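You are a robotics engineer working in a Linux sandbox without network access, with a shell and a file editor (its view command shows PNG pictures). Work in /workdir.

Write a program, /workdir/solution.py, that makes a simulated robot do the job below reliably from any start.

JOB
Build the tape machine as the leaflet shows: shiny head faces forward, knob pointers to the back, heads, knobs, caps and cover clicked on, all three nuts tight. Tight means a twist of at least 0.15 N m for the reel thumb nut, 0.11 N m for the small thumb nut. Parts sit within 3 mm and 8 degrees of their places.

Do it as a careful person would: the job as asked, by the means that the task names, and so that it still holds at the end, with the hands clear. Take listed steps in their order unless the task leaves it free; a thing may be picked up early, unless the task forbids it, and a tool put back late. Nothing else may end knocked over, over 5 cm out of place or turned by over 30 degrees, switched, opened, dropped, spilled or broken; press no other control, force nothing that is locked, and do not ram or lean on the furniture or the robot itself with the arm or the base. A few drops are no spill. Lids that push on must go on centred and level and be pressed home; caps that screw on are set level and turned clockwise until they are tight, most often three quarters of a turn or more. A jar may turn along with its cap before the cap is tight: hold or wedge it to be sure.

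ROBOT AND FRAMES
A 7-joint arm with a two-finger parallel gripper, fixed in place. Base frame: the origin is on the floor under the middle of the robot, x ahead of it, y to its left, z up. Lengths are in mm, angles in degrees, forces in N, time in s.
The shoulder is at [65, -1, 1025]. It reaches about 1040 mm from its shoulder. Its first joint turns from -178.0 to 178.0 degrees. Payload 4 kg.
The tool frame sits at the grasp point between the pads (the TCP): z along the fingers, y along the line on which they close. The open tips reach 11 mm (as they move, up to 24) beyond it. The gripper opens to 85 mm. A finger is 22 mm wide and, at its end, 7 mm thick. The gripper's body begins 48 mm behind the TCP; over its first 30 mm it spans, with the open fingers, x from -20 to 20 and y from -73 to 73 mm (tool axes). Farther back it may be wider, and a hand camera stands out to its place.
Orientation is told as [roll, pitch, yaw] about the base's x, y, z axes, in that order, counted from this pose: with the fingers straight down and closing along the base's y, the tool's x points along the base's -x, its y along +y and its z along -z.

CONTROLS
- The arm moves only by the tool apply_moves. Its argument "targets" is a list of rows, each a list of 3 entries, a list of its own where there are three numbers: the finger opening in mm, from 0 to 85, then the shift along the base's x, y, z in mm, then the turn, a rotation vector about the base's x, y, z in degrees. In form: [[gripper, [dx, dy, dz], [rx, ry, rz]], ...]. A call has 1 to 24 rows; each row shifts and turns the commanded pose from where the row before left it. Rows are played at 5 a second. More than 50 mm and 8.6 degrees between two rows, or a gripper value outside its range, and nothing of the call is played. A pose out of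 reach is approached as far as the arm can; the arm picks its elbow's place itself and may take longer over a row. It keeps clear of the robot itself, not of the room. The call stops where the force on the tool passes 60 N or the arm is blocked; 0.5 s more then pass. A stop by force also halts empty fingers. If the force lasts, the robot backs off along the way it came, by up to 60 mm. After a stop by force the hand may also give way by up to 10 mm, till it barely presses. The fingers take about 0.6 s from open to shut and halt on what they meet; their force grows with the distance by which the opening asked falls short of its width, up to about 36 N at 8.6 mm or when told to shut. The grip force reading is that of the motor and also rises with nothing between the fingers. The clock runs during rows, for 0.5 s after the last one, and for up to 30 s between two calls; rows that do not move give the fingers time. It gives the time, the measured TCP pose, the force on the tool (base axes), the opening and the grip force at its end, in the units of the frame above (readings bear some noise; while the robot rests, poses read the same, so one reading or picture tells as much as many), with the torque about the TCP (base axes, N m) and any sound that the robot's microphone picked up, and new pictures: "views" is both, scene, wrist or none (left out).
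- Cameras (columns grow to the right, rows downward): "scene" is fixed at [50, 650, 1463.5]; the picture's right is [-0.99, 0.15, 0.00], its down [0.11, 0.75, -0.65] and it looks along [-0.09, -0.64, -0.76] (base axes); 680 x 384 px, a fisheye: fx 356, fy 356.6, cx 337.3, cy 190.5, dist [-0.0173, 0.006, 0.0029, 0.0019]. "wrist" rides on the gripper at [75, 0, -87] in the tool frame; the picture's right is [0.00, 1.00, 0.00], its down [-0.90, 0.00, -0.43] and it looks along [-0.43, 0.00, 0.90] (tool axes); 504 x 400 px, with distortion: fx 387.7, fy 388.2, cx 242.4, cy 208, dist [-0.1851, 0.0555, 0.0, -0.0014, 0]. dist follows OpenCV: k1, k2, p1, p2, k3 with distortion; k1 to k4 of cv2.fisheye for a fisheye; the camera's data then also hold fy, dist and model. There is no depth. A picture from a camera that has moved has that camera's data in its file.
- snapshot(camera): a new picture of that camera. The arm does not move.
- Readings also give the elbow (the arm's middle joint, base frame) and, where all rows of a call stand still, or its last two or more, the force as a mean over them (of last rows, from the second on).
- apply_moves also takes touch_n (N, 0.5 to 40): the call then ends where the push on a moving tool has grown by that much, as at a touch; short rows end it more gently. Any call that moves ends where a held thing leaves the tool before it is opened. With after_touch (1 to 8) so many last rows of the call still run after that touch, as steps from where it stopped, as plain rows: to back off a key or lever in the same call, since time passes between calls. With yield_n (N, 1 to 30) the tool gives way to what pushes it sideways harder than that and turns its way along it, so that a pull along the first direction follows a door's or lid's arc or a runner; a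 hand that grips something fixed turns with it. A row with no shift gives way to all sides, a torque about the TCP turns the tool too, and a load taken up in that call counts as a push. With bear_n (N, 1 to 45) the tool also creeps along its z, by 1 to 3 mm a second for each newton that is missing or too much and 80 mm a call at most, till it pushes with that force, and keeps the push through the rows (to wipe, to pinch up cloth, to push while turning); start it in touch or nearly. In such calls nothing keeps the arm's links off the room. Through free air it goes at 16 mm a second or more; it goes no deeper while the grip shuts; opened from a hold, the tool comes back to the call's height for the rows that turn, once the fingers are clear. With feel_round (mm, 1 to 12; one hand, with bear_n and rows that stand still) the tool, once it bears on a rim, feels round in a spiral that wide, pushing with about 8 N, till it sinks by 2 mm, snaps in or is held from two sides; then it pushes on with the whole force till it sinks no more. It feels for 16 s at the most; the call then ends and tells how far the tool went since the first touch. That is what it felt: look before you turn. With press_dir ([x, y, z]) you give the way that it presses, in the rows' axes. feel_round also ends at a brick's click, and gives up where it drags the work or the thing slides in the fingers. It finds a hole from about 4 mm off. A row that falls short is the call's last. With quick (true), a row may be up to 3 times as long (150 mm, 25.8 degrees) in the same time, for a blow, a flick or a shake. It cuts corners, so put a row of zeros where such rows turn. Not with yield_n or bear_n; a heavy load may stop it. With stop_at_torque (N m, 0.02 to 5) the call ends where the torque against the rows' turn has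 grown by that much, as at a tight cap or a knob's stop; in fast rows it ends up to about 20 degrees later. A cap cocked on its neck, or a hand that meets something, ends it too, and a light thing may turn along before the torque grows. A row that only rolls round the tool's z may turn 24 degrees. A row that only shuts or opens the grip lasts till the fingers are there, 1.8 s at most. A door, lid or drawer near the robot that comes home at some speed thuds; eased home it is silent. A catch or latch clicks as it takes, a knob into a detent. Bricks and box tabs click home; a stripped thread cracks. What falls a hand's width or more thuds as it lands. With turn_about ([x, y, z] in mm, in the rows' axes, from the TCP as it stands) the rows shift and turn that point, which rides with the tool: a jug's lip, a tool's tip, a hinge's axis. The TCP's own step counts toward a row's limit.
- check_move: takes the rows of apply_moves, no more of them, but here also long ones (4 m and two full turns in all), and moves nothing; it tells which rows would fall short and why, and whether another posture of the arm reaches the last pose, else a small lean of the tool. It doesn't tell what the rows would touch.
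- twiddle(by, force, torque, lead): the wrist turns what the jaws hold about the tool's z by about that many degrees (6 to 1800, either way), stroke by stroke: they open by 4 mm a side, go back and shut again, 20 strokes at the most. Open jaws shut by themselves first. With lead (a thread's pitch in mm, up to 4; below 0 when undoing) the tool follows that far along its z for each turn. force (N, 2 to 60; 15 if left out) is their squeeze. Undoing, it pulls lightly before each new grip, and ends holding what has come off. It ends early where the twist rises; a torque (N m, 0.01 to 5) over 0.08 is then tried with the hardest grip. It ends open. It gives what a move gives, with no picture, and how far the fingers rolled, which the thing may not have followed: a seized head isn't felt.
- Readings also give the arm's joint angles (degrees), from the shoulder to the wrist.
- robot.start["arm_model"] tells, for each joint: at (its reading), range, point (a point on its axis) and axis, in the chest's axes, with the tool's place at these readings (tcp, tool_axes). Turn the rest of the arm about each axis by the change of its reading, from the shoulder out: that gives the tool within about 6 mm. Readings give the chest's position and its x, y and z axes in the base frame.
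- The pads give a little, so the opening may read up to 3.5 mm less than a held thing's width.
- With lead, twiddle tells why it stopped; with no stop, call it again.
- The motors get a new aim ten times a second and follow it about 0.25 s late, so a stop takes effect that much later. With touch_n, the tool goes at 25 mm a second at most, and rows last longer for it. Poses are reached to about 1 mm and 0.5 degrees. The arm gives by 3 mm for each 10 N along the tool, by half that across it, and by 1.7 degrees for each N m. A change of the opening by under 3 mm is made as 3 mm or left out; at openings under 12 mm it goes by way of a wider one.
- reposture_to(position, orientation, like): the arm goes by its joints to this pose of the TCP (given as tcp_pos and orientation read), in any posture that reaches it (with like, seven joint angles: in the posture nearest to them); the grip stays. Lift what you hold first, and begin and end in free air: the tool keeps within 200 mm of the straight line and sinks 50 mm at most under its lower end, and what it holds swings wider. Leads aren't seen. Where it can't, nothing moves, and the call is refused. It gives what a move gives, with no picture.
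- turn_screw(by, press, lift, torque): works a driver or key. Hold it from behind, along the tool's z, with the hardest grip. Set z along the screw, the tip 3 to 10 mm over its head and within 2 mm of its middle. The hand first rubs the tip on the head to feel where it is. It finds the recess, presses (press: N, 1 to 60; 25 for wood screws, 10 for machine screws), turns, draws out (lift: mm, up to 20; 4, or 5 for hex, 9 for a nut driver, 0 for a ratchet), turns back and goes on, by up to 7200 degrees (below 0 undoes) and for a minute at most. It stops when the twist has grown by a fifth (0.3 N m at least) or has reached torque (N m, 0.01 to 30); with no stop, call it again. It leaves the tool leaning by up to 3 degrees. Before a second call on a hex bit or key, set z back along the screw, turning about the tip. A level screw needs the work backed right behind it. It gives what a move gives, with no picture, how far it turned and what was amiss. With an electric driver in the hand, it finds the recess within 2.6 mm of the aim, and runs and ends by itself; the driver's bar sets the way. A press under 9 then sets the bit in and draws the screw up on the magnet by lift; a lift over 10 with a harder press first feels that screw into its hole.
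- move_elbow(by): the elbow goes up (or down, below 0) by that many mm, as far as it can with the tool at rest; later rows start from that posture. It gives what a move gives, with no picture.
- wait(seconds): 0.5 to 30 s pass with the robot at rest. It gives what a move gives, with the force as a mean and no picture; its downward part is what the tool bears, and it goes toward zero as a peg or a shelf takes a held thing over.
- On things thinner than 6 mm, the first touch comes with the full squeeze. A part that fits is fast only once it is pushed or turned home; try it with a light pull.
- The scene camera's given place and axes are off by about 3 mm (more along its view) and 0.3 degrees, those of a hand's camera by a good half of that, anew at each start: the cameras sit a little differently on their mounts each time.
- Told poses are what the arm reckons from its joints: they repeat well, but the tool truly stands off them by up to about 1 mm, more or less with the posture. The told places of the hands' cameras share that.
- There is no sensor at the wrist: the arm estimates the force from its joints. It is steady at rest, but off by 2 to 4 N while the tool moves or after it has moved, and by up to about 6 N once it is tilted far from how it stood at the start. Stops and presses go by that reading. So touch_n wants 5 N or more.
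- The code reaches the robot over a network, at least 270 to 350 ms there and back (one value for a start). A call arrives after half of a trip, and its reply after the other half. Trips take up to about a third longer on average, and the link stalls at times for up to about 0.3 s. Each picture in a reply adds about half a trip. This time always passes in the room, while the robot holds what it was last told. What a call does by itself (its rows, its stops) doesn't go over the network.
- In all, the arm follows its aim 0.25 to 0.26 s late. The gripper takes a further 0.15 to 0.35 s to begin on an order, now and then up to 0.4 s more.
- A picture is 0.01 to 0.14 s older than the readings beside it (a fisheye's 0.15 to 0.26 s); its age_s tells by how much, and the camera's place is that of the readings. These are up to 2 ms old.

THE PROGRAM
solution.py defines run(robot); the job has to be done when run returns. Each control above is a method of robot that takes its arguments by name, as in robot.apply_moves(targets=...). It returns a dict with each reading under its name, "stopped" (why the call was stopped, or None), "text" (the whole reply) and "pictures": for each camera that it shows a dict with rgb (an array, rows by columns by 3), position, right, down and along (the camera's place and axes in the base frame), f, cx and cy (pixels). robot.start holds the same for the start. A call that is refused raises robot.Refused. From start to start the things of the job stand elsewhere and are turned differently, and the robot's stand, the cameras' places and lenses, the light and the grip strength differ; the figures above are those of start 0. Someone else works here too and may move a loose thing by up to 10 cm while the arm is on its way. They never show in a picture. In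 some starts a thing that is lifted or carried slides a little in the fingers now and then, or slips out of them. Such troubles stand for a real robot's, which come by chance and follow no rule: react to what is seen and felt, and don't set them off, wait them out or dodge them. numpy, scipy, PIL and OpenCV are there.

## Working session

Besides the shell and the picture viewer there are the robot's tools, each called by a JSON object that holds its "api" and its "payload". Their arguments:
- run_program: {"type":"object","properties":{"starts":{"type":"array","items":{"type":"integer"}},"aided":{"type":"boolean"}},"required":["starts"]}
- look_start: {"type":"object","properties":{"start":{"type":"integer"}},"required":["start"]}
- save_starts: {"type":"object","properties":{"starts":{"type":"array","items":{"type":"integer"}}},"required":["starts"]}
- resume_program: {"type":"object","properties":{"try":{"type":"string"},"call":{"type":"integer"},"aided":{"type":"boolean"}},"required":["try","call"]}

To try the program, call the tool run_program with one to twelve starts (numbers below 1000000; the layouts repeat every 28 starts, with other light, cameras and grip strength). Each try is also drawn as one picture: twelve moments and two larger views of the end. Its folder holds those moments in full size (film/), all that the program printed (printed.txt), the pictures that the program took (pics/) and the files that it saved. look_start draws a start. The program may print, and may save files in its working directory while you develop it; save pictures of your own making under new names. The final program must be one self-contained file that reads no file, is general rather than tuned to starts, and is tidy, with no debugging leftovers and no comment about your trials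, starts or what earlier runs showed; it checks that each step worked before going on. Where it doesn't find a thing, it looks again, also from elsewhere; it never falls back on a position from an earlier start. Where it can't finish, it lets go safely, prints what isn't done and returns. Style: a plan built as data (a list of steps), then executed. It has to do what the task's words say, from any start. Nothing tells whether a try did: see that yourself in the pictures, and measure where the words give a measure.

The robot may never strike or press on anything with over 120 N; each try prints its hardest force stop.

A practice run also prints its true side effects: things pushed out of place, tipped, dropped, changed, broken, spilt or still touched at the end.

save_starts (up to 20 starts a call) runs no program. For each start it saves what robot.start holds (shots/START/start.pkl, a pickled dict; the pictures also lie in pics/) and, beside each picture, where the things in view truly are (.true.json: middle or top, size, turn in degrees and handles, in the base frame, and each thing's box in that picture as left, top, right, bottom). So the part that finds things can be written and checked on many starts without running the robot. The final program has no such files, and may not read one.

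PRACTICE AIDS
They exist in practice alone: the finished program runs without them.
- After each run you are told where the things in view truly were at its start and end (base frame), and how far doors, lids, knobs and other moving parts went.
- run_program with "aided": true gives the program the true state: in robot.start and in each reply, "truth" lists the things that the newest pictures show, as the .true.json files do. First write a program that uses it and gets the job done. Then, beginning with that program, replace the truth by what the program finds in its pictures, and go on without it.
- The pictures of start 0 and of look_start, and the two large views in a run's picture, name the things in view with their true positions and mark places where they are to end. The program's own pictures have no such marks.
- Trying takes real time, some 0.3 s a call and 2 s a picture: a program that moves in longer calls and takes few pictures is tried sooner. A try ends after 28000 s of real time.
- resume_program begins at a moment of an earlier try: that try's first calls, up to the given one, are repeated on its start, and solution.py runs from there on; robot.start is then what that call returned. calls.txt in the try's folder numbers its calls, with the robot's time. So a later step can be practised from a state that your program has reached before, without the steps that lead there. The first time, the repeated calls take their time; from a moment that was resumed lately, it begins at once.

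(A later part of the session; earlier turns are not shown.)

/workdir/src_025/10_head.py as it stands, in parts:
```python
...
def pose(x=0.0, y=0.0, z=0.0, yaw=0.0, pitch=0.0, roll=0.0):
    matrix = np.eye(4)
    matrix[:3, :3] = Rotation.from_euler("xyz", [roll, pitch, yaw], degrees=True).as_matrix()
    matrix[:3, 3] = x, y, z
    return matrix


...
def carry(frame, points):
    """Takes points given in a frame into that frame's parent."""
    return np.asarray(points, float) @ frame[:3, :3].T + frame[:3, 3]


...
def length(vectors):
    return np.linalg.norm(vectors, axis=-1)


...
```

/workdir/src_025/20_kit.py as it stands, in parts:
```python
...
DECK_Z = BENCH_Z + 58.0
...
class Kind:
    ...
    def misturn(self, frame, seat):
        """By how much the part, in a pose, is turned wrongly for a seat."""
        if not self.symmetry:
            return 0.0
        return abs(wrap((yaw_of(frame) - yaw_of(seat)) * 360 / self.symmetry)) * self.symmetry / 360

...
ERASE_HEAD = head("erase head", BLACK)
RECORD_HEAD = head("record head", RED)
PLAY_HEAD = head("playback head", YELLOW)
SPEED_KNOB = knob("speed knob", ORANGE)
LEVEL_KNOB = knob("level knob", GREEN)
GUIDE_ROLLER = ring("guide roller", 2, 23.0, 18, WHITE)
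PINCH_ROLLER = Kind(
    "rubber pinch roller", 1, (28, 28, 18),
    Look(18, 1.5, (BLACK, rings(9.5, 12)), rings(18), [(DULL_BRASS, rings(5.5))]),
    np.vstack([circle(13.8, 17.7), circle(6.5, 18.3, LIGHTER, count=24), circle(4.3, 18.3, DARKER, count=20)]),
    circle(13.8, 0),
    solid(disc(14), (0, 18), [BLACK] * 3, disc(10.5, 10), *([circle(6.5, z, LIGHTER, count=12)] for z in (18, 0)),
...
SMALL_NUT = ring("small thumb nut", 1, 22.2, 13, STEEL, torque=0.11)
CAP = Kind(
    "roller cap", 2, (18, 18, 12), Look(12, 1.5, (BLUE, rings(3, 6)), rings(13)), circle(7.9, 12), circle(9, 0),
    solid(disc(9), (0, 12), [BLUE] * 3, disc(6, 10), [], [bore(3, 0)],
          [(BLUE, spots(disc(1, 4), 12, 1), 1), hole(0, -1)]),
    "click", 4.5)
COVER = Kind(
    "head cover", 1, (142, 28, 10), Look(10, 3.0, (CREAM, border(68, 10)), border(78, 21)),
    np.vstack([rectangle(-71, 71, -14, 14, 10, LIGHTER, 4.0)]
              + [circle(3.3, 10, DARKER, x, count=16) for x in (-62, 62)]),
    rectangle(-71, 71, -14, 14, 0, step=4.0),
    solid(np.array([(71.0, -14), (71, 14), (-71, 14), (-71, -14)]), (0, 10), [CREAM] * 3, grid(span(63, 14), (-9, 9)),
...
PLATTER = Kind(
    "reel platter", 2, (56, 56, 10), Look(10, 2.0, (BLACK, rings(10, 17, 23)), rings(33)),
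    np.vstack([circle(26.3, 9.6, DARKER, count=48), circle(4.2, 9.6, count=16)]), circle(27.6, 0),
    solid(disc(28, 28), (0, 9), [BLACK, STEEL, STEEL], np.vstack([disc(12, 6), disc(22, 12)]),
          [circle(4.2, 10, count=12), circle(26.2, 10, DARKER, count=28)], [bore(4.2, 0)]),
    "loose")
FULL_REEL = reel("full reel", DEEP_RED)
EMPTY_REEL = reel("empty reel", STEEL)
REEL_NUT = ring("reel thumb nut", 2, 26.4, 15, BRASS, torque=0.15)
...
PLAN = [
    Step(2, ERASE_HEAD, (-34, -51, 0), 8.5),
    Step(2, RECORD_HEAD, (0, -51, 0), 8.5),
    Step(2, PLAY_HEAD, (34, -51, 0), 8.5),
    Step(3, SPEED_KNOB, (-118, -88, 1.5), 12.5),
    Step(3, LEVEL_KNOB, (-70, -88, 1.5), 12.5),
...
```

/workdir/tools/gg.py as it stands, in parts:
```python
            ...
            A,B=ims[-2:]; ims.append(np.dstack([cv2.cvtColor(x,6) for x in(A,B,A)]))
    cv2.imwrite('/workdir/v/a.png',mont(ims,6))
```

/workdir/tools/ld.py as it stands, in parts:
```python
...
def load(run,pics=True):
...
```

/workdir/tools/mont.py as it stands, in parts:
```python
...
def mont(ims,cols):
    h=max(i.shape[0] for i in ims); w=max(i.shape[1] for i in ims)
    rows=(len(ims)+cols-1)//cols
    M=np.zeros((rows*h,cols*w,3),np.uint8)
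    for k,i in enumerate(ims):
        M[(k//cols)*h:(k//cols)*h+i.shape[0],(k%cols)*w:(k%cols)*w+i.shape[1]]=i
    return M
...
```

{"api": "run_program", "payload": {"starts": [7010,7011,7012,7013,7014,7015,7016,7017,7018,7019,7020,7021]}}

```text
start 7010: the program ran to its end; ended at 1475 s after 421 calls; force stops 0; side effects: none; picture: runs/025_start7010/film.png
truly, at the start (base frame, mm): tape machine chassis middle [338.0, 378.0, 792.0], turned -45.0 degrees; reel platter middle [329.0, 696.0, 745.0], turned 55.0 degrees; full reel middle [-28.0, 588.0, 752.0], turned 58.0 degrees; guide roller middle [307.0, 622.0, 749.0], turned -121.0 degrees; reel platter middle [478.0, 474.0, 745.0], turned 22.0 degrees; empty reel middle [726.0, 198.0, 752.0], turned 63.0 degrees; guide roller middle [424.0, 97.0, 749.0], turned -10.0 degrees; rubber pinch roller middle [486.0, 131.0, 749.0], turned 128.0 degrees; reel thumb nut middle [247.0, 217.0, 747.0], turned -74.0 degrees; roller cap middle [243.0, 679.0, 746.0], turned -164.0 degrees; speed knob middle [211.0, 289.0, 749.0], turned 162.0 degrees; reel thumb nut middle [300.0, 189.0, 747.0], turned 8.0 degrees; roller cap middle [383.0, 123.0, 746.0], turned 30.0 degrees; level knob middle [581.0, 55.0, 749.0], turned 78.0 degrees; erase head middle [253.0, 730.0, 750.0], turned -121.0 degrees; record head middle [469.0, 74.0, 750.0], turned -133.0 degrees
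truly, at the end (base frame, mm): tape machine chassis middle [338.0, 378.0, 792.0], turned -45.0 degrees; full reel middle [316.0, 464.0, 822.0], turned 22.0 degrees; guide roller middle [397.0, 270.0, 809.0], turned 173.0 degrees; reel platter middle [422.0, 358.0, 805.0], turned -23.0 degrees; empty reel middle [423.0, 358.0, 822.0], turned 48.0 degrees; guide roller middle [229.0, 437.0, 809.0], turned 66.0 degrees; rubber pinch roller middle [347.0, 254.0, 809.0], turned 163.0 degrees; reel thumb nut middle [316.0, 463.0, 841.0], turned -132.0 degrees; roller cap middle [229.0, 437.0, 825.0], turned -168.0 degrees; speed knob middle [192.0, 399.0, 809.0], turned -44.0 degrees; reel thumb nut middle [423.0, 358.0, 841.0], turned -50.0 degrees; roller cap middle [397.0, 270.0, 825.0], turned -17.0 degrees; level knob middle [226.0, 365.0, 809.0], turned -46.0 degrees; erase head middle [276.0, 364.0, 808.0], turned -45.0 degrees; playback head middle [324.0, 317.0, 808.0], turned -45.0 degrees; small thumb nut middle [347.0, 255.0, 825.0], turned 99.0 degrees
The tape machine is built.

start 7011: the program ran to its end; ended at 1457 s after 413 calls; force stops 0; side effects: none; picture: runs/025_start7011/film.png
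truly, at the start (base frame, mm): tape machine chassis middle [455.0, -30.0, 792.0], turned -90.0 degrees; reel platter middle [638.0, 191.0, 745.0], turned -128.0 degrees; full reel middle [567.0, 332.0, 752.0], turned -139.0 degrees; guide roller middle [435.0, 177.0, 749.0], turned 79.0 degrees; reel platter middle [404.0, -312.0, 745.0], turned -148.0 degrees; empty reel middle [469.0, -454.0, 752.0], turned 145.0 degrees; guide roller middle [272.0, -295.0, 749.0], turned -26.0 degrees; rubber pinch roller middle [302.0, -418.0, 749.0], turned 64.0 degrees; reel thumb nut middle [311.0, 319.0, 747.0], turned -145.0 degrees; roller cap middle [618.0, 106.0, 746.0], turned -68.0 degrees; speed knob middle [468.0, 317.0, 749.0], turned 89.0 degrees; reel thumb nut middle [657.0, -3.0, 747.0], turned -36.0 degrees; level knob middle [674.0, -87.0, 749.0], turned 107.0 degrees; erase head middle [385.0, 187.0, 750.0], turned 147.0 degrees; playback head middle [617.0, 57.0, 750.0], turned -21.0 degrees; small thumb nut middle [330.0, -353.0, 746.0], turned 11.0 degrees
truly, at the end (base frame, mm): tape machine chassis middle [455.0, -30.0, 792.0], turned -90.0 degrees; full reel middle [500.0, 45.0, 822.0], turned -169.0 degrees; guide roller middle [420.0, -149.0, 809.0], turned -31.0 degrees; reel platter middle [500.0, -106.0, 805.0], turned -176.0 degrees; empty reel middle [500.0, -105.0, 822.0], turned 126.0 degrees; guide roller middle [420.0, 88.0, 809.0], turned 4.0 degrees; rubber pinch roller middle [374.0, -125.0, 809.0], turned 94.0 degrees; reel thumb nut middle [500.0, 45.0, 841.0], turned 146.0 degrees; roller cap middle [420.0, 88.0, 825.0], turned -68.0 degrees; speed knob middle [367.0, 88.0, 809.0], turned -89.0 degrees; reel thumb nut middle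 [500.0, -105.0, 841.0], turned -69.0 degrees; roller cap middle [420.0, -148.0, 825.0], turned 53.0 degrees; level knob middle [367.0, 40.0, 809.0], turned -89.0 degrees; erase head middle [402.0, 4.0, 808.0], turned -90.0 degrees; record head middle [402.0, -30.0, 808.0], turned -90.0 degrees; playback head middle [402.0, -64.0, 808.0], turned -90.0 degrees
The tape machine is built.

start 7012: the program ran to its end; ended at 1507 s after 423 calls; force stops 0; side effects: none; picture: runs/025_start7012/film.png
truly, at the start (base frame, mm): tape machine chassis middle [321.0, 479.0, 792.0], turned -139.0 degrees; reel platter middle [257.0, 668.0, 745.0], turned -28.0 degrees; full reel middle [91.0, 806.0, 752.0], turned 42.0 degrees; guide roller middle [69.0, 545.0, 749.0], turned -124.0 degrees; reel platter middle [516.0, 411.0, 745.0], turned -129.0 degrees; empty reel middle [678.0, 254.0, 752.0], turned -163.0 degrees; guide roller middle [411.0, 215.0, 749.0], turned 13.0 degrees; rubber pinch roller middle [586.0, 42.0, 749.0], turned -57.0 degrees; reel thumb nut middle [115.0, 386.0, 747.0], turned 74.0 degrees; roller cap middle [-34.0, 510.0, 746.0], turned -169.0 degrees; speed knob middle [315.0, 720.0, 749.0], turned 59.0 degrees; reel thumb nut middle [561.0, 132.0, 747.0], turned 80.0 degrees; roller cap middle [481.0, 176.0, 746.0], turned 114.0 degrees; level knob middle [395.0, 270.0, 749.0], turned -160.0 degrees; erase head middle [89.0, 488.0, 750.0], turned -88.0 degrees; record head middle [473.0, 343.0, 750.0], turned -134.0 degrees
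truly, at the end (base frame, mm): tape machine chassis middle [321.0, 479.0, 792.0], turned -139.0 degrees; reel platter middle [293.0, 396.0, 805.0], turned -118.0 degrees; full reel middle [407.0, 493.0, 822.0], turned 62.0 degrees; guide roller middle [209.0, 429.0, 809.0], turned -123.0 degrees; empty reel middle [293.0, 396.0, 822.0], turned 116.0 degrees; guide roller middle [388.0, 583.0, 809.0], turned -37.0 degrees; rubber pinch roller middle [197.0, 479.0, 809.0], turned 33.0 degrees; reel thumb nut middle [407.0, 494.0, 841.0], turned -4.0 degrees; roller cap middle [388.0, 582.0, 825.0], turned -98.0 degrees; speed knob middle [353.0, 623.0, 809.0], turned -139.0 degrees; reel thumb nut middle [294.0, 396.0, 841.0], turned 127.0 degrees; roller cap middle [209.0, 429.0, 825.0], turned 54.0 degrees; level knob middle [317.0, 591.0, 809.0], turned -140.0 degrees; erase head middle [312.0, 542.0, 808.0], turned -139.0 degrees; playback head middle [260.0, 497.0, 808.0], turned -139.0 degrees; small thumb nut middle [197.0, 479.0, 825.0], turned 164.0 degrees
The tape machine is built.

start 7013: the program ran to its end; ended at 1412 s after 394 calls; force stops 0; side effects: none; picture: runs/025_start7013/film.png
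truly, at the start (base frame, mm): tape machine chassis middle [533.0, -64.0, 792.0], turned -7.0 degrees; reel platter middle [485.0, 438.0, 745.0], turned -13.0 degrees; full reel middle [622.0, 302.0, 752.0], turned -50.0 degrees; guide roller middle [424.0, 165.0, 749.0], turned -110.0 degrees; reel platter middle [604.0, -269.0, 745.0], turned 25.0 degrees; empty reel middle [412.0, -293.0, 752.0], turned 87.0 degrees; guide roller middle [572.0, -481.0, 749.0], turned -146.0 degrees; rubber pinch roller middle [381.0, -395.0, 749.0], turned -177.0 degrees; speed knob middle [340.0, 118.0, 749.0], turned 57.0 degrees; reel thumb nut middle [293.0, -313.0, 747.0], turned 106.0 degrees; roller cap middle [426.0, -381.0, 746.0], turned -6.0 degrees; level knob middle [532.0, -250.0, 749.0], turned 48.0 degrees; erase head middle [492.0, 187.0, 750.0], turned -152.0 degrees; record head middle [424.0, -444.0, 750.0], turned 100.0 degrees; playback head middle [275.0, 84.0, 750.0], turned 163.0 degrees; small thumb nut middle [277.0, -391.0, 746.0], turned 62.0 degrees
truly, at the end (base frame, mm): tape machine chassis middle [533.0, -64.0, 792.0], turned -7.0 degrees; full reel middle [464.0, -10.0, 822.0], turned -58.0 degrees; guide roller middle [646.0, -113.0, 809.0], turned -108.0 degrees; reel platter middle [612.0, -28.0, 805.0], turned 19.0 degrees; empty reel middle [613.0, -28.0, 822.0], turned 80.0 degrees; guide roller middle [412.0, -85.0, 809.0], turned -53.0 degrees; rubber pinch roller middle [616.0, -156.0, 809.0], turned 106.0 degrees; reel thumb nut middle [464.0, -10.0, 841.0], turned 138.0 degrees; speed knob middle [405.0, -137.0, 809.0], turned -6.0 degrees; reel thumb nut middle [613.0, -28.0, 841.0], turned 140.0 degrees; roller cap middle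 [646.0, -113.0, 825.0], turned -13.0 degrees; level knob middle [453.0, -143.0, 809.0], turned -7.0 degrees; erase head middle [493.0, -113.0, 808.0], turned -7.0 degrees; record head middle [526.0, -117.0, 808.0], turned -8.0 degrees; playback head middle [560.0, -121.0, 808.0], turned -7.0 degrees; small thumb nut middle [616.0, -156.0, 825.0], turned 80.0 degrees
The tape machine is built.

start 7014: the program ran to its end; ended at 1375 s after 391 calls; force stops 0; side effects: none; picture: runs/025_start7014/film.png
truly, at the start (base frame, mm): tape machine chassis middle [509.0, 74.0, 792.0], turned -91.0 degrees; reel platter middle [675.0, 153.0, 745.0], turned -71.0 degrees; full reel middle [719.0, 507.0, 752.0], turned 80.0 degrees; guide roller middle [446.0, 308.0, 749.0], turned 87.0 degrees; reel platter middle [533.0, -203.0, 745.0], turned 17.0 degrees; empty reel middle [532.0, -368.0, 752.0], turned 47.0 degrees; guide roller middle [703.0, -61.0, 749.0], turned -149.0 degrees; rubber pinch roller middle [383.0, -185.0, 749.0], turned 153.0 degrees; reel thumb nut middle [590.0, 424.0, 747.0], turned -86.0 degrees; roller cap middle [544.0, 466.0, 746.0], turned -81.0 degrees; speed knob middle [531.0, 314.0, 749.0], turned -129.0 degrees; reel thumb nut middle [693.0, -136.0, 747.0], turned 49.0 degrees; roller cap middle [446.0, -185.0, 746.0], turned -78.0 degrees; level knob middle [339.0, -15.0, 749.0], turned -33.0 degrees; erase head middle [337.0, 84.0, 750.0], turned 153.0 degrees; record head middle [417.0, -273.0, 750.0], turned 111.0 degrees
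truly, at the end (base frame, mm): tape machine chassis middle [510.0, 74.0, 792.0], turned -91.0 degrees; reel platter middle [554.0, -1.0, 805.0], turned -101.0 degrees; full reel middle [556.0, 148.0, 822.0], turned 8.0 degrees; guide roller middle [473.0, -44.0, 809.0], turned 5.0 degrees; empty reel middle [553.0, -1.0, 822.0], turned 46.0 degrees; guide roller middle [477.0, 192.0, 809.0], turned -140.0 degrees; rubber pinch roller middle [427.0, -19.0, 809.0], turned -177.0 degrees; reel thumb nut middle [553.0, -2.0, 841.0], turned -143.0 degrees; roller cap middle [476.0, 192.0, 825.0], turned -81.0 degrees; speed knob middle [423.0, 193.0, 809.0], turned -92.0 degrees; reel thumb nut middle [556.0, 148.0, 841.0], turned 32.0 degrees; roller cap middle [473.0, -44.0, 825.0], turned -130.0 degrees; level knob middle [423.0, 145.0, 809.0], turned -90.0 degrees; erase head middle [457.0, 109.0, 808.0], turned -91.0 degrees; playback head middle [456.0, 41.0, 808.0], turned -91.0 degrees; small thumb nut middle [427.0, -19.0, 825.0], turned 68.0 degrees
The tape machine is built.

start 7015: the program ran to its end; ended at 1573 s after 450 calls; force stops 0; side effects: none; picture: runs/025_start7015/film.png
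truly, at the start (base frame, mm): tape machine chassis middle [505.0, 29.0, 792.0], turned -2.0 degrees; reel platter middle [527.0, 212.0, 745.0], turned -36.0 degrees; full reel middle [559.0, 525.0, 752.0], turned 169.0 degrees; guide roller middle [551.0, 431.0, 749.0], turned -97.0 degrees; reel platter middle [362.0, -387.0, 745.0], turned 76.0 degrees; empty reel middle [477.0, -212.0, 752.0], turned -90.0 degrees; guide roller middle [337.0, -200.0, 749.0], turned -97.0 degrees; rubber pinch roller middle [692.0, -155.0, 749.0], turned -101.0 degrees; reel thumb nut middle [482.0, 356.0, 747.0], turned 100.0 degrees; roller cap middle [410.0, 288.0, 746.0], turned 130.0 degrees; speed knob middle [302.0, 143.0, 749.0], turned 169.0 degrees; reel thumb nut middle [307.0, -85.0, 747.0], turned -17.0 degrees; roller cap middle [363.0, -244.0, 746.0], turned -141.0 degrees; level knob middle [285.0, -13.0, 749.0], turned -13.0 degrees; erase head middle [661.0, 306.0, 750.0], turned -136.0 degrees; record head middle [554.0, -122.0, 750.0], turned -144.0 degrees
truly, at the end (base frame, mm): tape machine chassis middle [505.0, 29.0, 792.0], turned -2.0 degrees; reel platter middle [581.0, 71.0, 805.0], turned -38.0 degrees; full reel middle [432.0, 77.0, 822.0], turned 177.0 degrees; guide roller middle [621.0, -11.0, 809.0], turned -99.0 degrees; empty reel middle [581.0, 71.0, 822.0], turned -72.0 degrees; guide roller middle [386.0, -1.0, 809.0], turned -59.0 degrees; rubber pinch roller middle [595.0, -55.0, 809.0], turned -174.0 degrees; reel thumb nut middle [582.0, 71.0, 841.0], turned 76.0 degrees; roller cap middle [621.0, -10.0, 825.0], turned 129.0 degrees; speed knob middle [383.0, -54.0, 809.0], turned -1.0 degrees; reel thumb nut middle [432.0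, 77.0, 841.0], turned -42.0 degrees; roller cap middle [386.0, -1.0, 825.0], turned -143.0 degrees; level knob middle [431.0, -56.0, 809.0], turned -3.0 degrees; erase head middle [469.0, -23.0, 808.0], turned -3.0 degrees; record head middle [503.0, -24.0, 808.0], turned -2.0 degrees; small thumb nut middle [596.0, -55.0, 825.0], turned 25.0 degrees
The tape machine is built.

start 7016: the program ran to its end; ended at 1559 s after 443 calls; force stops 0; side effects: none; picture: runs/025_start7016/film.png
truly, at the start (base frame, mm): tape machine chassis middle [352.0, 474.0, 792.0], turned -45.0 degrees; reel platter middle [-41.0, 677.0, 745.0], turned -166.0 degrees; full reel middle [213.0, 829.0, 752.0], turned 127.0 degrees; guide roller middle [519.0, 649.0, 749.0], turned -159.0 degrees; reel platter middle [492.0, 266.0, 745.0], turned -41.0 degrees; empty reel middle [716.0, 333.0, 752.0], turned -4.0 degrees; guide roller middle [498.0, 343.0, 749.0], turned 35.0 degrees; rubber pinch roller middle [450.0, 200.0, 749.0], turned -69.0 degrees; reel thumb nut middle [124.0, 576.0, 747.0], turned -169.0 degrees; roller cap middle [203.0, 647.0, 746.0], turned 22.0 degrees; speed knob middle [401.0, 727.0, 749.0], turned 38.0 degrees; reel thumb nut middle [579.0, 162.0, 747.0], turned -152.0 degrees; roller cap middle [307.0, 298.0, 746.0], turned 21.0 degrees; level knob middle [586.0, 444.0, 749.0], turned -171.0 degrees; erase head middle [93.0, 665.0, 750.0], turned 126.0 degrees; record head middle [573.0, 393.0, 750.0], turned 88.0 degrees
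truly, at the end (base frame, mm): tape machine chassis middle [352.0, 474.0, 792.0], turned -45.0 degrees; reel platter middle [436.0, 453.0, 805.0], turned 176.0 degrees; full reel middle [330.0, 559.0, 822.0], turned 97.0 degrees; guide roller middle [410.0, 366.0, 809.0], turned -173.0 degrees; empty reel middle [436.0, 452.0, 822.0], turned -42.0 degrees; guide roller middle [244.0, 533.0, 809.0], turned 89.0 degrees; rubber pinch roller middle [361.0, 350.0, 809.0], turned -23.0 degrees; reel thumb nut middle [437.0, 453.0, 841.0], turned 117.0 degrees; roller cap middle [244.0, 533.0, 825.0], turned -24.0 degrees; speed knob middle [206.0, 496.0, 809.0], turned -44.0 degrees; reel thumb nut middle [331.0, 559.0, 841.0], turned -157.0 degrees; roller cap middle [410.0, 366.0, 825.0], turned -24.0 degrees; level knob middle [240.0, 462.0, 809.0], turned -43.0 degrees; record head middle [314.0, 437.0, 808.0], turned -45.0 degrees; playback head middle [338.0, 412.0, 808.0], turned -45.0 degrees; small thumb nut middle [361.0, 351.0, 825.0], turned 34.0 degrees
The tape machine is built.

start 7017: the program ran to its end; ended at 1518 s after 450 calls; force stops 0; side effects: none; picture: runs/025_start7017/film.png
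truly, at the start (base frame, mm): tape machine chassis middle [604.0, 99.0, 792.0], turned -87.0 degrees; reel platter middle [778.0, 280.0, 745.0], turned 104.0 degrees; full reel middle [808.0, 441.0, 752.0], turned -66.0 degrees; guide roller middle [442.0, 395.0, 749.0], turned 12.0 degrees; reel platter middle [784.0, 5.0, 745.0], turned -43.0 degrees; empty reel middle [724.0, -183.0, 752.0], turned -123.0 degrees; guide roller middle [519.0, -311.0, 749.0], turned 4.0 degrees; rubber pinch roller middle [487.0, -240.0, 749.0], turned -59.0 degrees; reel thumb nut middle [769.0, 93.0, 747.0], turned -179.0 degrees; roller cap middle [450.0, 95.0, 746.0], turned 152.0 degrees; speed knob middle [668.0, 491.0, 749.0], turned -122.0 degrees; reel thumb nut middle [550.0, -125.0, 747.0], turned 15.0 degrees; roller cap middle [451.0, -40.0, 746.0], turned 25.0 degrees; level knob middle [856.0, -319.0, 749.0], turned 158.0 degrees; erase head middle [545.0, 491.0, 750.0], turned -116.0 degrees; record head middle [435.0, -234.0, 750.0], turned 154.0 degrees
truly, at the end (base frame, mm): tape machine chassis middle [604.0, 99.0, 792.0], turned -87.0 degrees; full reel middle [645.0, 176.0, 822.0], turned -147.0 degrees; guide roller middle [574.0, -20.0, 809.0], turned -45.0 degrees; reel platter middle [652.0, 26.0, 805.0], turned -78.0 degrees; empty reel middle [652.0, 26.0, 822.0], turned -120.0 degrees; guide roller middle [564.0, 216.0, 809.0], turned 36.0 degrees; rubber pinch roller middle [526.0, 2.0, 809.0], turned -27.0 degrees; reel thumb nut middle [645.0, 176.0, 841.0], turned 144.0 degrees; roller cap middle [574.0, -20.0, 825.0], turned 103.0 degrees; speed knob middle [511.0, 213.0, 809.0], turned -88.0 degrees; reel thumb nut middle [652.0, 26.0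, 841.0], turned -6.0 degrees; roller cap middle [564.0, 216.0, 825.0], turned 24.0 degrees; level knob middle [513.0, 165.0, 809.0], turned -88.0 degrees; record head middle [550.0, 97.0, 808.0], turned -87.0 degrees; playback head middle [552.0, 63.0, 808.0], turned -87.0 degrees; small thumb nut middle [527.0, 2.0, 825.0], turned -73.0 degrees
The tape machine is built.

start 7018: the program ran to its end; ended at 1620 s after 475 calls; force stops 0; side effects: none; picture: runs/025_start7018/film.png
truly, at the start (base frame, mm): tape machine chassis middle [600.0, 115.0, 792.0], turned -91.0 degrees; reel platter middle [815.0, 334.0, 745.0], turned 23.0 degrees; full reel middle [793.0, 534.0, 752.0], turned -58.0 degrees; guide roller middle [677.0, 479.0, 749.0], turned -50.0 degrees; reel platter middle [774.0, -11.0, 745.0], turned -9.0 degrees; empty reel middle [674.0, -314.0, 752.0], turned 2.0 degrees; guide roller middle [699.0, -148.0, 749.0], turned -29.0 degrees; rubber pinch roller middle [539.0, -144.0, 749.0], turned 98.0 degrees; reel thumb nut middle [593.0, 471.0, 747.0], turned 95.0 degrees; speed knob middle [446.0, 135.0, 749.0], turned -3.0 degrees; reel thumb nut middle [671.0, -212.0, 747.0], turned 156.0 degrees; roller cap middle [638.0, -100.0, 746.0], turned 106.0 degrees; level knob middle [756.0, 74.0, 749.0], turned 111.0 degrees; erase head middle [790.0, 125.0, 750.0], turned 101.0 degrees; record head middle [456.0, 23.0, 750.0], turned -83.0 degrees; playback head middle [514.0, 550.0, 750.0], turned 142.0 degrees
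truly, at the end (base frame, mm): tape machine chassis middle [600.0, 115.0, 792.0], turned -91.0 degrees; reel platter middle [643.0, 39.0, 805.0], turned 68.0 degrees; full reel middle [646.0, 190.0, 822.0], turned -141.0 degrees; guide roller middle [563.0, -3.0, 809.0], turned -81.0 degrees; empty reel middle [643.0, 40.0, 822.0], turned 0.0 degrees; guide roller middle [566.0, 233.0, 809.0], turned 9.0 degrees; rubber pinch roller middle [517.0, 22.0, 809.0], turned 128.0 degrees; reel thumb nut middle [646.0, 189.0, 841.0], turned 34.0 degrees; roller cap middle [566.0, 234.0, 825.0], turned -118.0 degrees; speed knob middle [513.0, 235.0, 809.0], turned -91.0 degrees; reel thumb nut middle [643.0, 39.0, 841.0], turned 138.0 degrees; roller cap middle [563.0, -2.0, 825.0], turned -135.0 degrees; level knob middle [513.0, 187.0, 809.0], turned -92.0 degrees; erase head middle [547.0, 150.0, 808.0], turned -91.0 degrees; record head middle [546.0, 116.0, 808.0], turned -91.0 degrees; small thumb nut middle [517.0, 22.0, 825.0], turned -152.0 degrees
The tape machine is built.

start 7019: the program ran to its end; ended at 1513 s after 419 calls; force stops 0; side effects: none; picture: runs/025_start7019/film.png
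truly, at the start (base frame, mm): tape machine chassis middle [517.0, 0.0, 792.0], turned 3.0 degrees; reel platter middle [543.0, 284.0, 745.0], turned 13.0 degrees; full reel middle [690.0, 421.0, 752.0], turned -98.0 degrees; guide roller middle [615.0, 157.0, 749.0], turned -42.0 degrees; reel platter middle [283.0, -365.0, 745.0], turned -22.0 degrees; empty reel middle [699.0, -267.0, 752.0], turned -147.0 degrees; guide roller middle [479.0, -221.0, 749.0], turned 138.0 degrees; rubber pinch roller middle [457.0, -294.0, 749.0], turned -22.0 degrees; reel thumb nut middle [633.0, 288.0, 747.0], turned 38.0 degrees; roller cap middle [343.0, 204.0, 746.0], turned 178.0 degrees; speed knob middle [508.0, 349.0, 749.0], turned -171.0 degrees; reel thumb nut middle [297.0, 40.0, 747.0], turned 137.0 degrees; roller cap middle [565.0, -150.0, 746.0], turned 91.0 degrees; level knob middle [394.0, -384.0, 749.0], turned -172.0 degrees; erase head middle [578.0, 408.0, 750.0], turned -64.0 degrees; record head middle [507.0, -346.0, 750.0], turned 130.0 degrees
truly, at the end (base frame, mm): tape machine chassis middle [517.0, 0.0, 792.0], turned 3.0 degrees; full reel middle [439.0, 41.0, 822.0], turned -81.0 degrees; guide roller middle [636.0, -30.0, 809.0], turned -121.0 degrees; reel platter middle [590.0, 48.0, 805.0], turned -19.0 degrees; empty reel middle [589.0, 48.0, 822.0], turned -144.0 degrees; guide roller middle [400.0, -40.0, 809.0], turned 110.0 degrees; rubber pinch roller middle [614.0, -77.0, 809.0], turned -109.0 degrees; reel thumb nut middle [590.0, 48.0, 841.0], turned 27.0 degrees; roller cap middle [636.0, -30.0, 825.0], turned -174.0 degrees; speed knob middle [403.0, -93.0, 809.0], turned 3.0 degrees; reel thumb nut middle [440.0, 41.0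, 841.0], turned 6.0 degrees; roller cap middle [401.0, -40.0, 825.0], turned 123.0 degrees; level knob middle [451.0, -91.0, 809.0], turned 3.0 degrees; small thumb nut middle [614.0, -77.0, 825.0], turned 126.0 degrees; head cover middle [519.0, -52.0, 828.0], turned 2.0 degrees; tape machine leaflet middle [850.0, 93.0, 873.0], turned -87.0 degrees
The tape machine is built.

start 7020: the program ran to its end; ended at 1432 s after 402 calls; force stops 0; side effects: none; picture: runs/025_start7020/film.png
truly, at the start (base frame, mm): tape machine chassis middle [521.0, -27.0, 792.0], turned 167.0 degrees; reel platter middle [580.0, 245.0, 745.0], turned -175.0 degrees; full reel middle [530.0, 394.0, 752.0], turned -135.0 degrees; guide roller middle [305.0, 88.0, 749.0], turned 11.0 degrees; reel platter middle [726.0, -270.0, 745.0], turned 111.0 degrees; empty reel middle [513.0, -439.0, 752.0], turned 11.0 degrees; guide roller middle [323.0, -315.0, 749.0], turned -121.0 degrees; rubber pinch roller middle [500.0, -316.0, 749.0], turned 24.0 degrees; reel thumb nut middle [403.0, 207.0, 747.0], turned 1.0 degrees; roller cap middle [511.0, 208.0, 746.0], turned -76.0 degrees; speed knob middle [682.0, 309.0, 749.0], turned 165.0 degrees; roller cap middle [663.0, -400.0, 746.0], turned 168.0 degrees; level knob middle [317.0, -217.0, 749.0], turned 21.0 degrees; erase head middle [450.0, 208.0, 750.0], turned 134.0 degrees; record head middle [328.0, -389.0, 750.0], turned -144.0 degrees; playback head middle [353.0, 219.0, 750.0], turned -144.0 degrees
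truly, at the end (base frame, mm): tape machine chassis middle [521.0, -27.0, 792.0], turned 167.0 degrees; full reel middle [584.0, -88.0, 822.0], turned -117.0 degrees; guide roller middle [644.0, -20.0, 809.0], turned 28.0 degrees; reel platter middle [438.0, -54.0, 805.0], turned 127.0 degrees; empty reel middle [438.0, -54.0, 822.0], turned -62.0 degrees; guide roller middle [414.0, 34.0, 809.0], turned -84.0 degrees; rubber pinch roller middle [447.0, 73.0, 809.0], turned 81.0 degrees; reel thumb nut middle [583.0, -88.0, 841.0], turned 2.0 degrees; roller cap middle [414.0, 34.0, 825.0], turned -99.0 degrees; speed knob middle [656.0, 32.0, 809.0], turned 168.0 degrees; reel thumb nut middle [437.0, -54.0, 841.0], turned 67.0 degrees; roller cap middle [644.0, -20.0, 825.0], turned 173.0 degrees; level knob middle [609.0, 43.0, 809.0], turned 167.0 degrees; erase head middle [566.0, 17.0, 808.0], turned 167.0 degrees; record head middle [533.0, 25.0, 808.0], turned 167.0 degrees; playback head middle [500.0, 33.0, 808.0], turned 166.0 degrees
The tape machine is built.

start 7021: the program ran to its end; ended at 1458 s after 422 calls; force stops 0; side effects: none; picture: runs/025_start7021/film.png
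truly, at the start (base frame, mm): tape machine chassis middle [481.0, -22.0, 792.0], turned -90.0 degrees; reel platter middle [527.0, 193.0, 745.0], turned 1.0 degrees; full reel middle [745.0, 249.0, 752.0], turned -67.0 degrees; guide roller middle [305.0, 259.0, 749.0], turned 53.0 degrees; reel platter middle [492.0, -419.0, 745.0], turned -110.0 degrees; empty reel middle [379.0, -390.0, 752.0], turned -171.0 degrees; guide roller middle [378.0, -223.0, 749.0], turned -29.0 degrees; rubber pinch roller middle [608.0, -465.0, 749.0], turned 159.0 degrees; reel thumb nut middle [363.0, 179.0, 747.0], turned 176.0 degrees; roller cap middle [324.0, 116.0, 746.0], turned -72.0 degrees; speed knob middle [629.0, 404.0, 749.0], turned 177.0 degrees; reel thumb nut middle [366.0, -289.0, 747.0], turned 136.0 degrees; roller cap middle [336.0, -11.0, 746.0], turned -48.0 degrees; level knob middle [613.0, -275.0, 749.0], turned 28.0 degrees; erase head middle [318.0, 185.0, 750.0], turned -123.0 degrees; record head middle [326.0, -77.0, 750.0], turned -66.0 degrees
truly, at the end (base frame, mm): tape machine chassis middle [481.0, -22.0, 792.0], turned -90.0 degrees; reel platter middle [525.0, -97.0, 805.0], turned -66.0 degrees; full reel middle [526.0, 53.0, 822.0], turned -96.0 degrees; guide roller middle [446.0, -140.0, 809.0], turned -7.0 degrees; empty reel middle [525.0, -97.0, 822.0], turned -171.0 degrees; guide roller middle [447.0, 96.0, 809.0], turned 91.0 degrees; rubber pinch roller middle [399.0, -116.0, 809.0], turned -162.0 degrees; reel thumb nut middle [526.0, 53.0, 841.0], turned 68.0 degrees; roller cap middle [447.0, 96.0, 825.0], turned -73.0 degrees; speed knob middle [394.0, 96.0, 809.0], turned -91.0 degrees; reel thumb nut middle [526.0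, -97.0, 841.0], turned -124.0 degrees; roller cap middle [445.0, -140.0, 825.0], turned -118.0 degrees; level knob middle [393.0, 48.0, 809.0], turned -90.0 degrees; small thumb nut middle [400.0, -116.0, 825.0], turned 171.0 degrees; head cover middle [429.0, -22.0, 828.0], turned 90.0 degrees; tape machine leaflet middle [813.0, -64.0, 873.0], turned -81.0 degrees
The tape machine is built.
```

```bash
cd /workdir; grep -n note solution.py; cmp solution.py runs/025_start7010/solution.py && echo same; ls runs/025_start7010 runs/025_start7010/film; cat runs/025_start70*/printed.txt | sort | uniq -c; cp solution.py solution_025.py; cp -r src src_025
```

```text
1374:        """Looks at a point from above, and notes the parts that show."""
same
runs/025_start7010:
calls.txt
film
film.png
pics
printed.txt
solution.py

runs/025_start7010/film:
00_0s.png
01_43s.png
02_102s.png
03_147s.png
04_211s.png
05_278s.png
06_390s.png
07_486s.png
08_772s.png
09_1118s.png
10_1240s.png
11_1475s.png
     12 The tape machine is built.
```

View /workdir/runs/025_start7018/film.png

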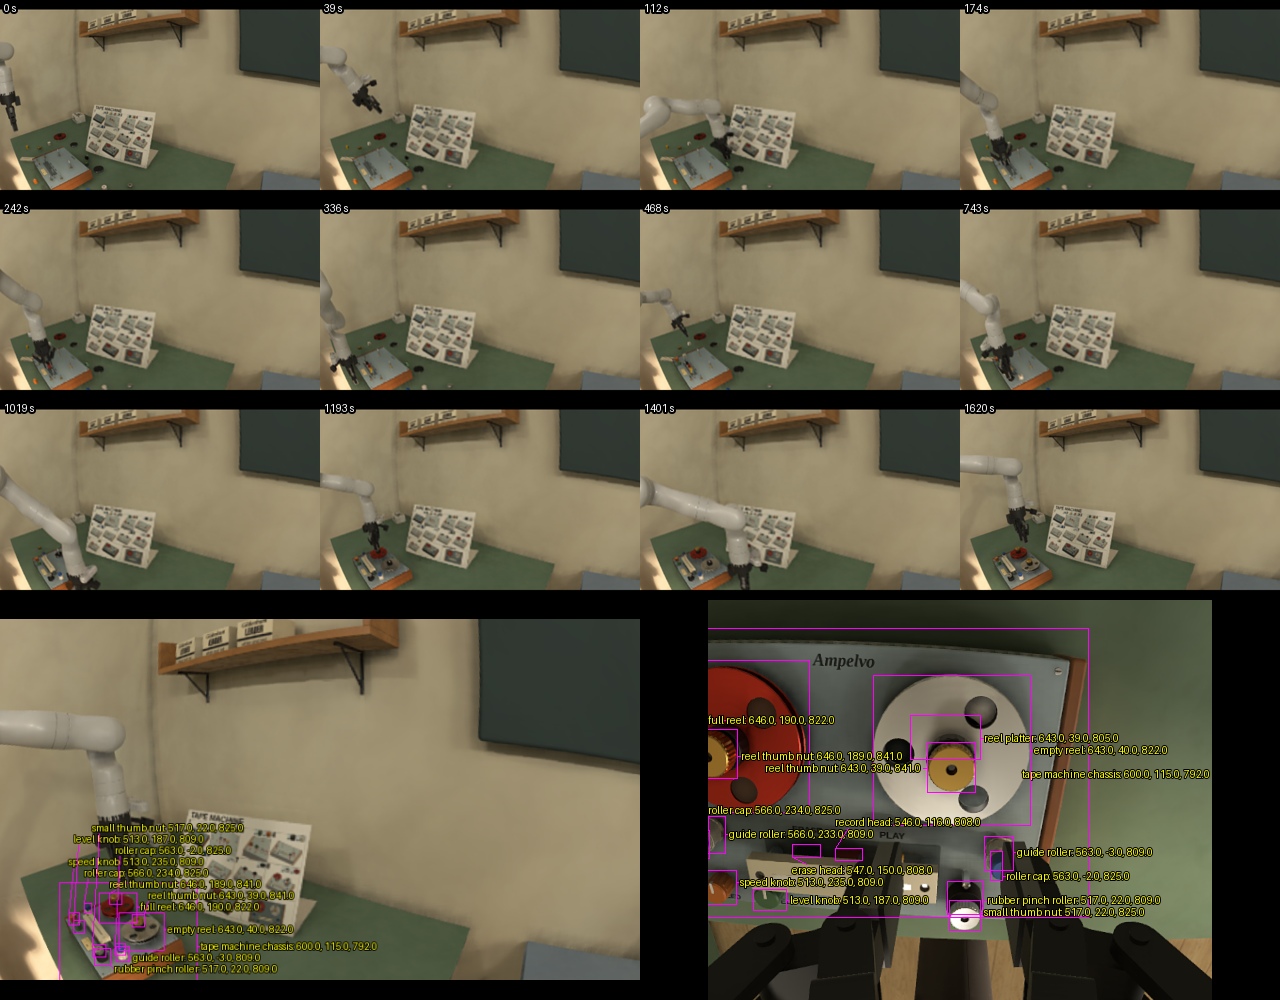

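```bash
cd /workdir; cat > /tmp/end25.txt <<'E'
7010 C 338 378 -45|FR 316 464 822|G 397 270 809|P 422 358 805|ER 423 358 822|G 229 437 809|PR 347 254 809|N 316 463 841|K 229 437 825|SK 192 399 809 -44|N 423 358 841|K 397 270 825|LK 226 365 809 -46|E 276 364 808 -45|PB 324 317 808 -45|SN 347 255 825
7011 C 455 -30 -90|FR 500 45 822|G 420 -149 809|P 500 -106 805|ER 500 -105 822|G 420 88 809|PR 374 -125 809|N 500 45 841|K 420 88 825|SK 367 88 809 -89|N 500 -105 841|K 420 -148 825|LK 367 40 809 -89|E 402 4 808 -90|R 402 -30 808 -90|PB 402 -64 808 -90
7012 C 321 479 -139|P 293 396 805|FR 407 493 822|G 209 429 809|ER 293 396 822|G 388 583 809|PR 197 479 809|N 407 494 841|K 388 582 825|SK 353 623 809 -139|N 294 396 841|K 209 429 825|LK 317 591 809 -140|E 312 542 808 -139|PB 260 497 808 -139|SN 197 479 825
7013 C 533 -64 -7|FR 464 -10 822|G 646 -113 809|P 612 -28 805|ER 613 -28 822|G 412 -85 809|PR 616 -156 809|N 464 -10 841|SK 405 -137 809 -6|N 613 -28 841|K 646 -113 825|LK 453 -143 809 -7|E 493 -113 808 -7|R 526 -117 808 -8|PB 560 -121 808 -7|SN 616 -156 825
7014 C 510 74 -91|P 554 -1 805|FR 556 148 822|G 473 -44 809|ER 553 -1 822|G 477 192 809|PR 427 -19 809|N 553 -2 841|K 476 192 825|SK 423 193 809 -92|N 556 148 841|K 473 -44 825|LK 423 145 809 -90|E 457 109 808 -91|PB 456 41 808 -91|SN 427 -19 825
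7015 C 505 29 -2|P 581 71 805|FR 432 77 822|G 621 -11 809|ER 581 71 822|G 386 -1 809|PR 595 -55 809|N 582 71 841|K 621 -10 825|SK 383 -54 809 -1|N 432 77 841|K 386 -1 825|LK 431 -56 809 -3|E 469 -23 808 -3|R 503 -24 808 -2|SN 596 -55 825
7016 C 352 474 -45|P 436 453 805|FR 330 559 822|G 410 366 809|ER 436 452 822|G 244 533 809|PR 361 350 809|N 437 453 841|K 244 533 825|SK 206 496 809 -44|N 331 559 841|K 410 366 825|LK 240 462 809 -43|R 314 437 808 -45|PB 338 412 808 -45|SN 361 351 825
7017 C 604 99 -87|FR 645 176 822|G 574 -20 809|P 652 26 805|ER 652 26 822|G 564 216 809|PR 526 2 809|N 645 176 841|K 574 -20 825|SK 511 213 809 -88|N 652 26 841|K 564 216 825|LK 513 165 809 -88|R 550 97 808 -87|PB 552 63 808 -87|SN 527 2 825
7018 C 600 115 -91|P 643 39 805|FR 646 190 822|G 563 -3 809|ER 643 40 822|G 566 233 809|PR 517 22 809|N 646 189 841|K 566 234 825|SK 513 235 809 -91|N 643 39 841|K 563 -2 825|LK 513 187 809 -92|E 547 150 808 -91|R 546 116 808 -91|SN 517 22 825
7019 C 517 0 3|FR 439 41 822|G 636 -30 809|P 590 48 805|ER 589 48 822|G 400 -40 809|PR 614 -77 809|N 590 48 841|K 636 -30 825|SK 403 -93 809 3|N 440 41 841|K 401 -40 825|LK 451 -91 809 3|SN 614 -77 825|CV 519 -52 828 2
7020 C 521 -27 167|FR 584 -88 822|G 644 -20 809|P 438 -54 805|ER 438 -54 822|G 414 34 809|PR 447 73 809|N 583 -88 841|K 414 34 825|SK 656 32 809 168|N 437 -54 841|K 644 -20 825|LK 609 43 809 167|E 566 17 808 167|R 533 25 808 167|PB 500 33 808 166
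7021 C 481 -22 -90|P 525 -97 805|FR 526 53 822|G 446 -140 809|ER 525 -97 822|G 447 96 809|PR 399 -116 809|N 526 53 841|K 447 96 825|SK 394 96 809 -91|N 526 -97 841|K 445 -140 825|LK 393 48 809 -90|SN 400 -116 825|CV 429 -22 828 90
E
cat > tools/ve.py <<'E'
exec(open('/workdir/tools/ld.py').read())
KK=dict(FR=FULL_REEL,ER=EMPTY_REEL,G=GUIDE_ROLLER,P=PLATTER,PR=PINCH_ROLLER,N=REEL_NUT,K=CAP,SK=SPEED_KNOB,LK=LEVEL_KNOB,E=ERASE_HEAD,R=RECORD_HEAD,PB=PLAY_HEAD,SN=SMALL_NUT,CV=COVER)
for l in open(sys.argv[1]):
    a=l.split('|'); st,_,x,y,w=a[0].split(); deck=pose(float(x),float(y),DECK_Z,float(w)); W=[]
    for e in a[1:]:
        k,*v=e.split(); v=np.array(v,float); k=KK[k]
        d=min((v[:3]-carry(deck@pose(*s.seat),k.centre) for s in PLAN if s.kind is k),key=length)
        W.append((length(d[:2]),abs(d[2]),k.misturn(pose(yaw=v[3]),deck) if len(v)>3 else 0))
    print(st,len(W),'parts; worst level/height/turn',np.max(W,0).round(1))
E
python3 tools/ve.py /tmp/end25.txt; ls runs/025_start7010/pics | tail -3; cat runs/025_start7010/pics/$(ls runs/025_start7010/pics | grep json | tail -1)
```

```text
7010 15 parts; worst level/height/turn [1.5 0.5 1. ]
7011 15 parts; worst level/height/turn [1.  0.5 1. ]
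7012 15 parts; worst level/height/turn [1.2 0.5 1. ]
7013 15 parts; worst level/height/turn [1.  0.5 1. ]
7014 15 parts; worst level/height/turn [1.2 0.5 1. ]
7015 15 parts; worst level/height/turn [1.3 0.5 1. ]
7016 15 parts; worst level/height/turn [1.2 0.5 2. ]
7017 15 parts; worst level/height/turn [2.3 0.5 1. ]
7018 15 parts; worst level/height/turn [1.2 0.5 1. ]
7019 14 parts; worst level/height/turn [1.5 1.  1. ]
7020 15 parts; worst level/height/turn [1.  0.5 1. ]
7021 14 parts; worst level/height/turn [1. 1. 1.]
455_wrist.png
472_wrist.json
472_wrist.png
{"position": [483.9, 400.4, 996.9], "right": [0.5722, -0.8201, 0.0011], "down": [-0.7414, -0.5167, 0.4283], "along": [-0.3507, -0.2459, -0.9036], "f": 387.7, "cx": 242.4, "cy": 208.0, "fy": 388.2, "dist": [-0.1851, 0.0555, 0.0, -0.0014, 0], "model": "radial", "age_s": 0.053}
```

```bash
cd /workdir; cat > tools/fin.py <<'E'
exec(open('/workdir/tools/ld.py').read())
import json
ims=[]
for d in sorted(glob.glob(f'/workdir/runs/{sys.argv[1]}_*')):
    J=sorted(glob.glob(d+'/pics/*_wrist.json')); seq=[]
    for j in J:
        c=json.load(open(j)); a,dn,r=(np.array(c[k]) for k in('along','down','right'))
        z=-(0.903*a-0.43*dn); x=0.43*a+0.903*dn
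        seq.append((int(os.path.basename(j)[:3]) if len(os.path.basename(j))==14 else int(os.path.basename(j).split('_')[0]),np.degrees(np.arcsin(-x[2])),c['position'][2]))
    first=[n for (n,p,h),(m,q,_) in zip(seq,seq[1:]) if abs(p-5)<1 and abs(q-5)<1 and h>950 and n>25 and m==n+1]
    starts=[n for n in first if n-1 not in first]
    over=[n for n,p,h in seq if abs(p-12)<1 and 1000<h<1060 and n>25]
    print(d[-4:],len(J),'traces at',starts,'look-overs at',over)
    im=cv2.imread(J[-1].replace('json','png')); f=cv2.imread(d+'/film.png')[600:,700:1220]
    cv2.putText(f,d[-4:],(10,390),0,.7,(255,255,255),2)
    ims.append(d)
E
python3 tools/fin.py 025
```

```text
7010 123 traces at [] look-overs at []
7011 119 traces at [] look-overs at []
7012 134 traces at [] look-overs at []
7013 117 traces at [] look-overs at []
7014 113 traces at [] look-overs at []
7015 137 traces at [185] look-overs at []
7016 134 traces at [] look-overs at []
7017 140 traces at [] look-overs at [90]
7018 144 traces at [] look-overs at [114]
7019 125 traces at [] look-overs at [287]
7020 117 traces at [] look-overs at []
7021 125 traces at [] look-overs at [109]
```

```bash
cd /workdir; cat > tools/fin.py <<'E'
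exec(open('/workdir/tools/ld.py').read())
import json
ims=[]
for d in sorted(glob.glob(f'/workdir/runs/{sys.argv[1]}_*')):
    J=sorted(glob.glob(d+'/pics/*_wrist.json'),key=lambda j:int(os.path.basename(j).split('_')[0])); seq=[]
    for j in J:
        c=json.load(open(j)); a,dn,r=(np.array(c[k]) for k in('along','down','right'))
        x=0.43*a+0.903*dn
        seq.append((int(os.path.basename(j).split('_')[0]),round(np.degrees(np.arcsin(-x[2]))),round(c['position'][2])))
    print(d[-4:],len(J),'high/odd views:',[s for s in seq if s[0]>26 and (s[2]>1012 and abs(s[1])>2 or s[1] in(5,-8,-9,-7))])
    pick=[J[-1]]
    ims.append(cv2.imread(J[-1].replace('json','png')))
    cv2.putText(ims[-1],d[-4:],(10,25),0,.8,(0,255,255),2)
cv2.imwrite('/workdir/v/a.png',cv2.resize(mont(ims,4),None,fx=.85,fy=.85,interpolation=cv2.INTER_AREA))
E
python3 tools/fin.py 025
```

```text
7010 123 high/odd views: [(37, 17, 1046)]
7011 119 high/odd views: []
7012 134 high/odd views: [(323, 12, 1183), (324, 12, 1183), (325, 12, 1184), (326, 12, 1183), (327, 19, 1188), (329, 33, 1192), (330, 33, 1191), (331, 33, 1192), (332, 33, 1193)]
7013 117 high/odd views: []
7014 113 high/odd views: []
7015 137 high/odd views: [(185, 5, 1012), (186, 5, 1012), (187, 5, 1014), (188, 5, 1011), (190, -8, 895), (191, -8, 894), (192, -8, 895)]
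7016 134 high/odd views: []
7017 140 high/odd views: [(90, 12, 1043)]
7018 144 high/odd views: [(114, 12, 1043)]
7019 125 high/odd views: [(287, 12, 1042), (414, 5, 864)]
7020 117 high/odd views: []
7021 125 high/odd views: [(109, 12, 1042)]
```

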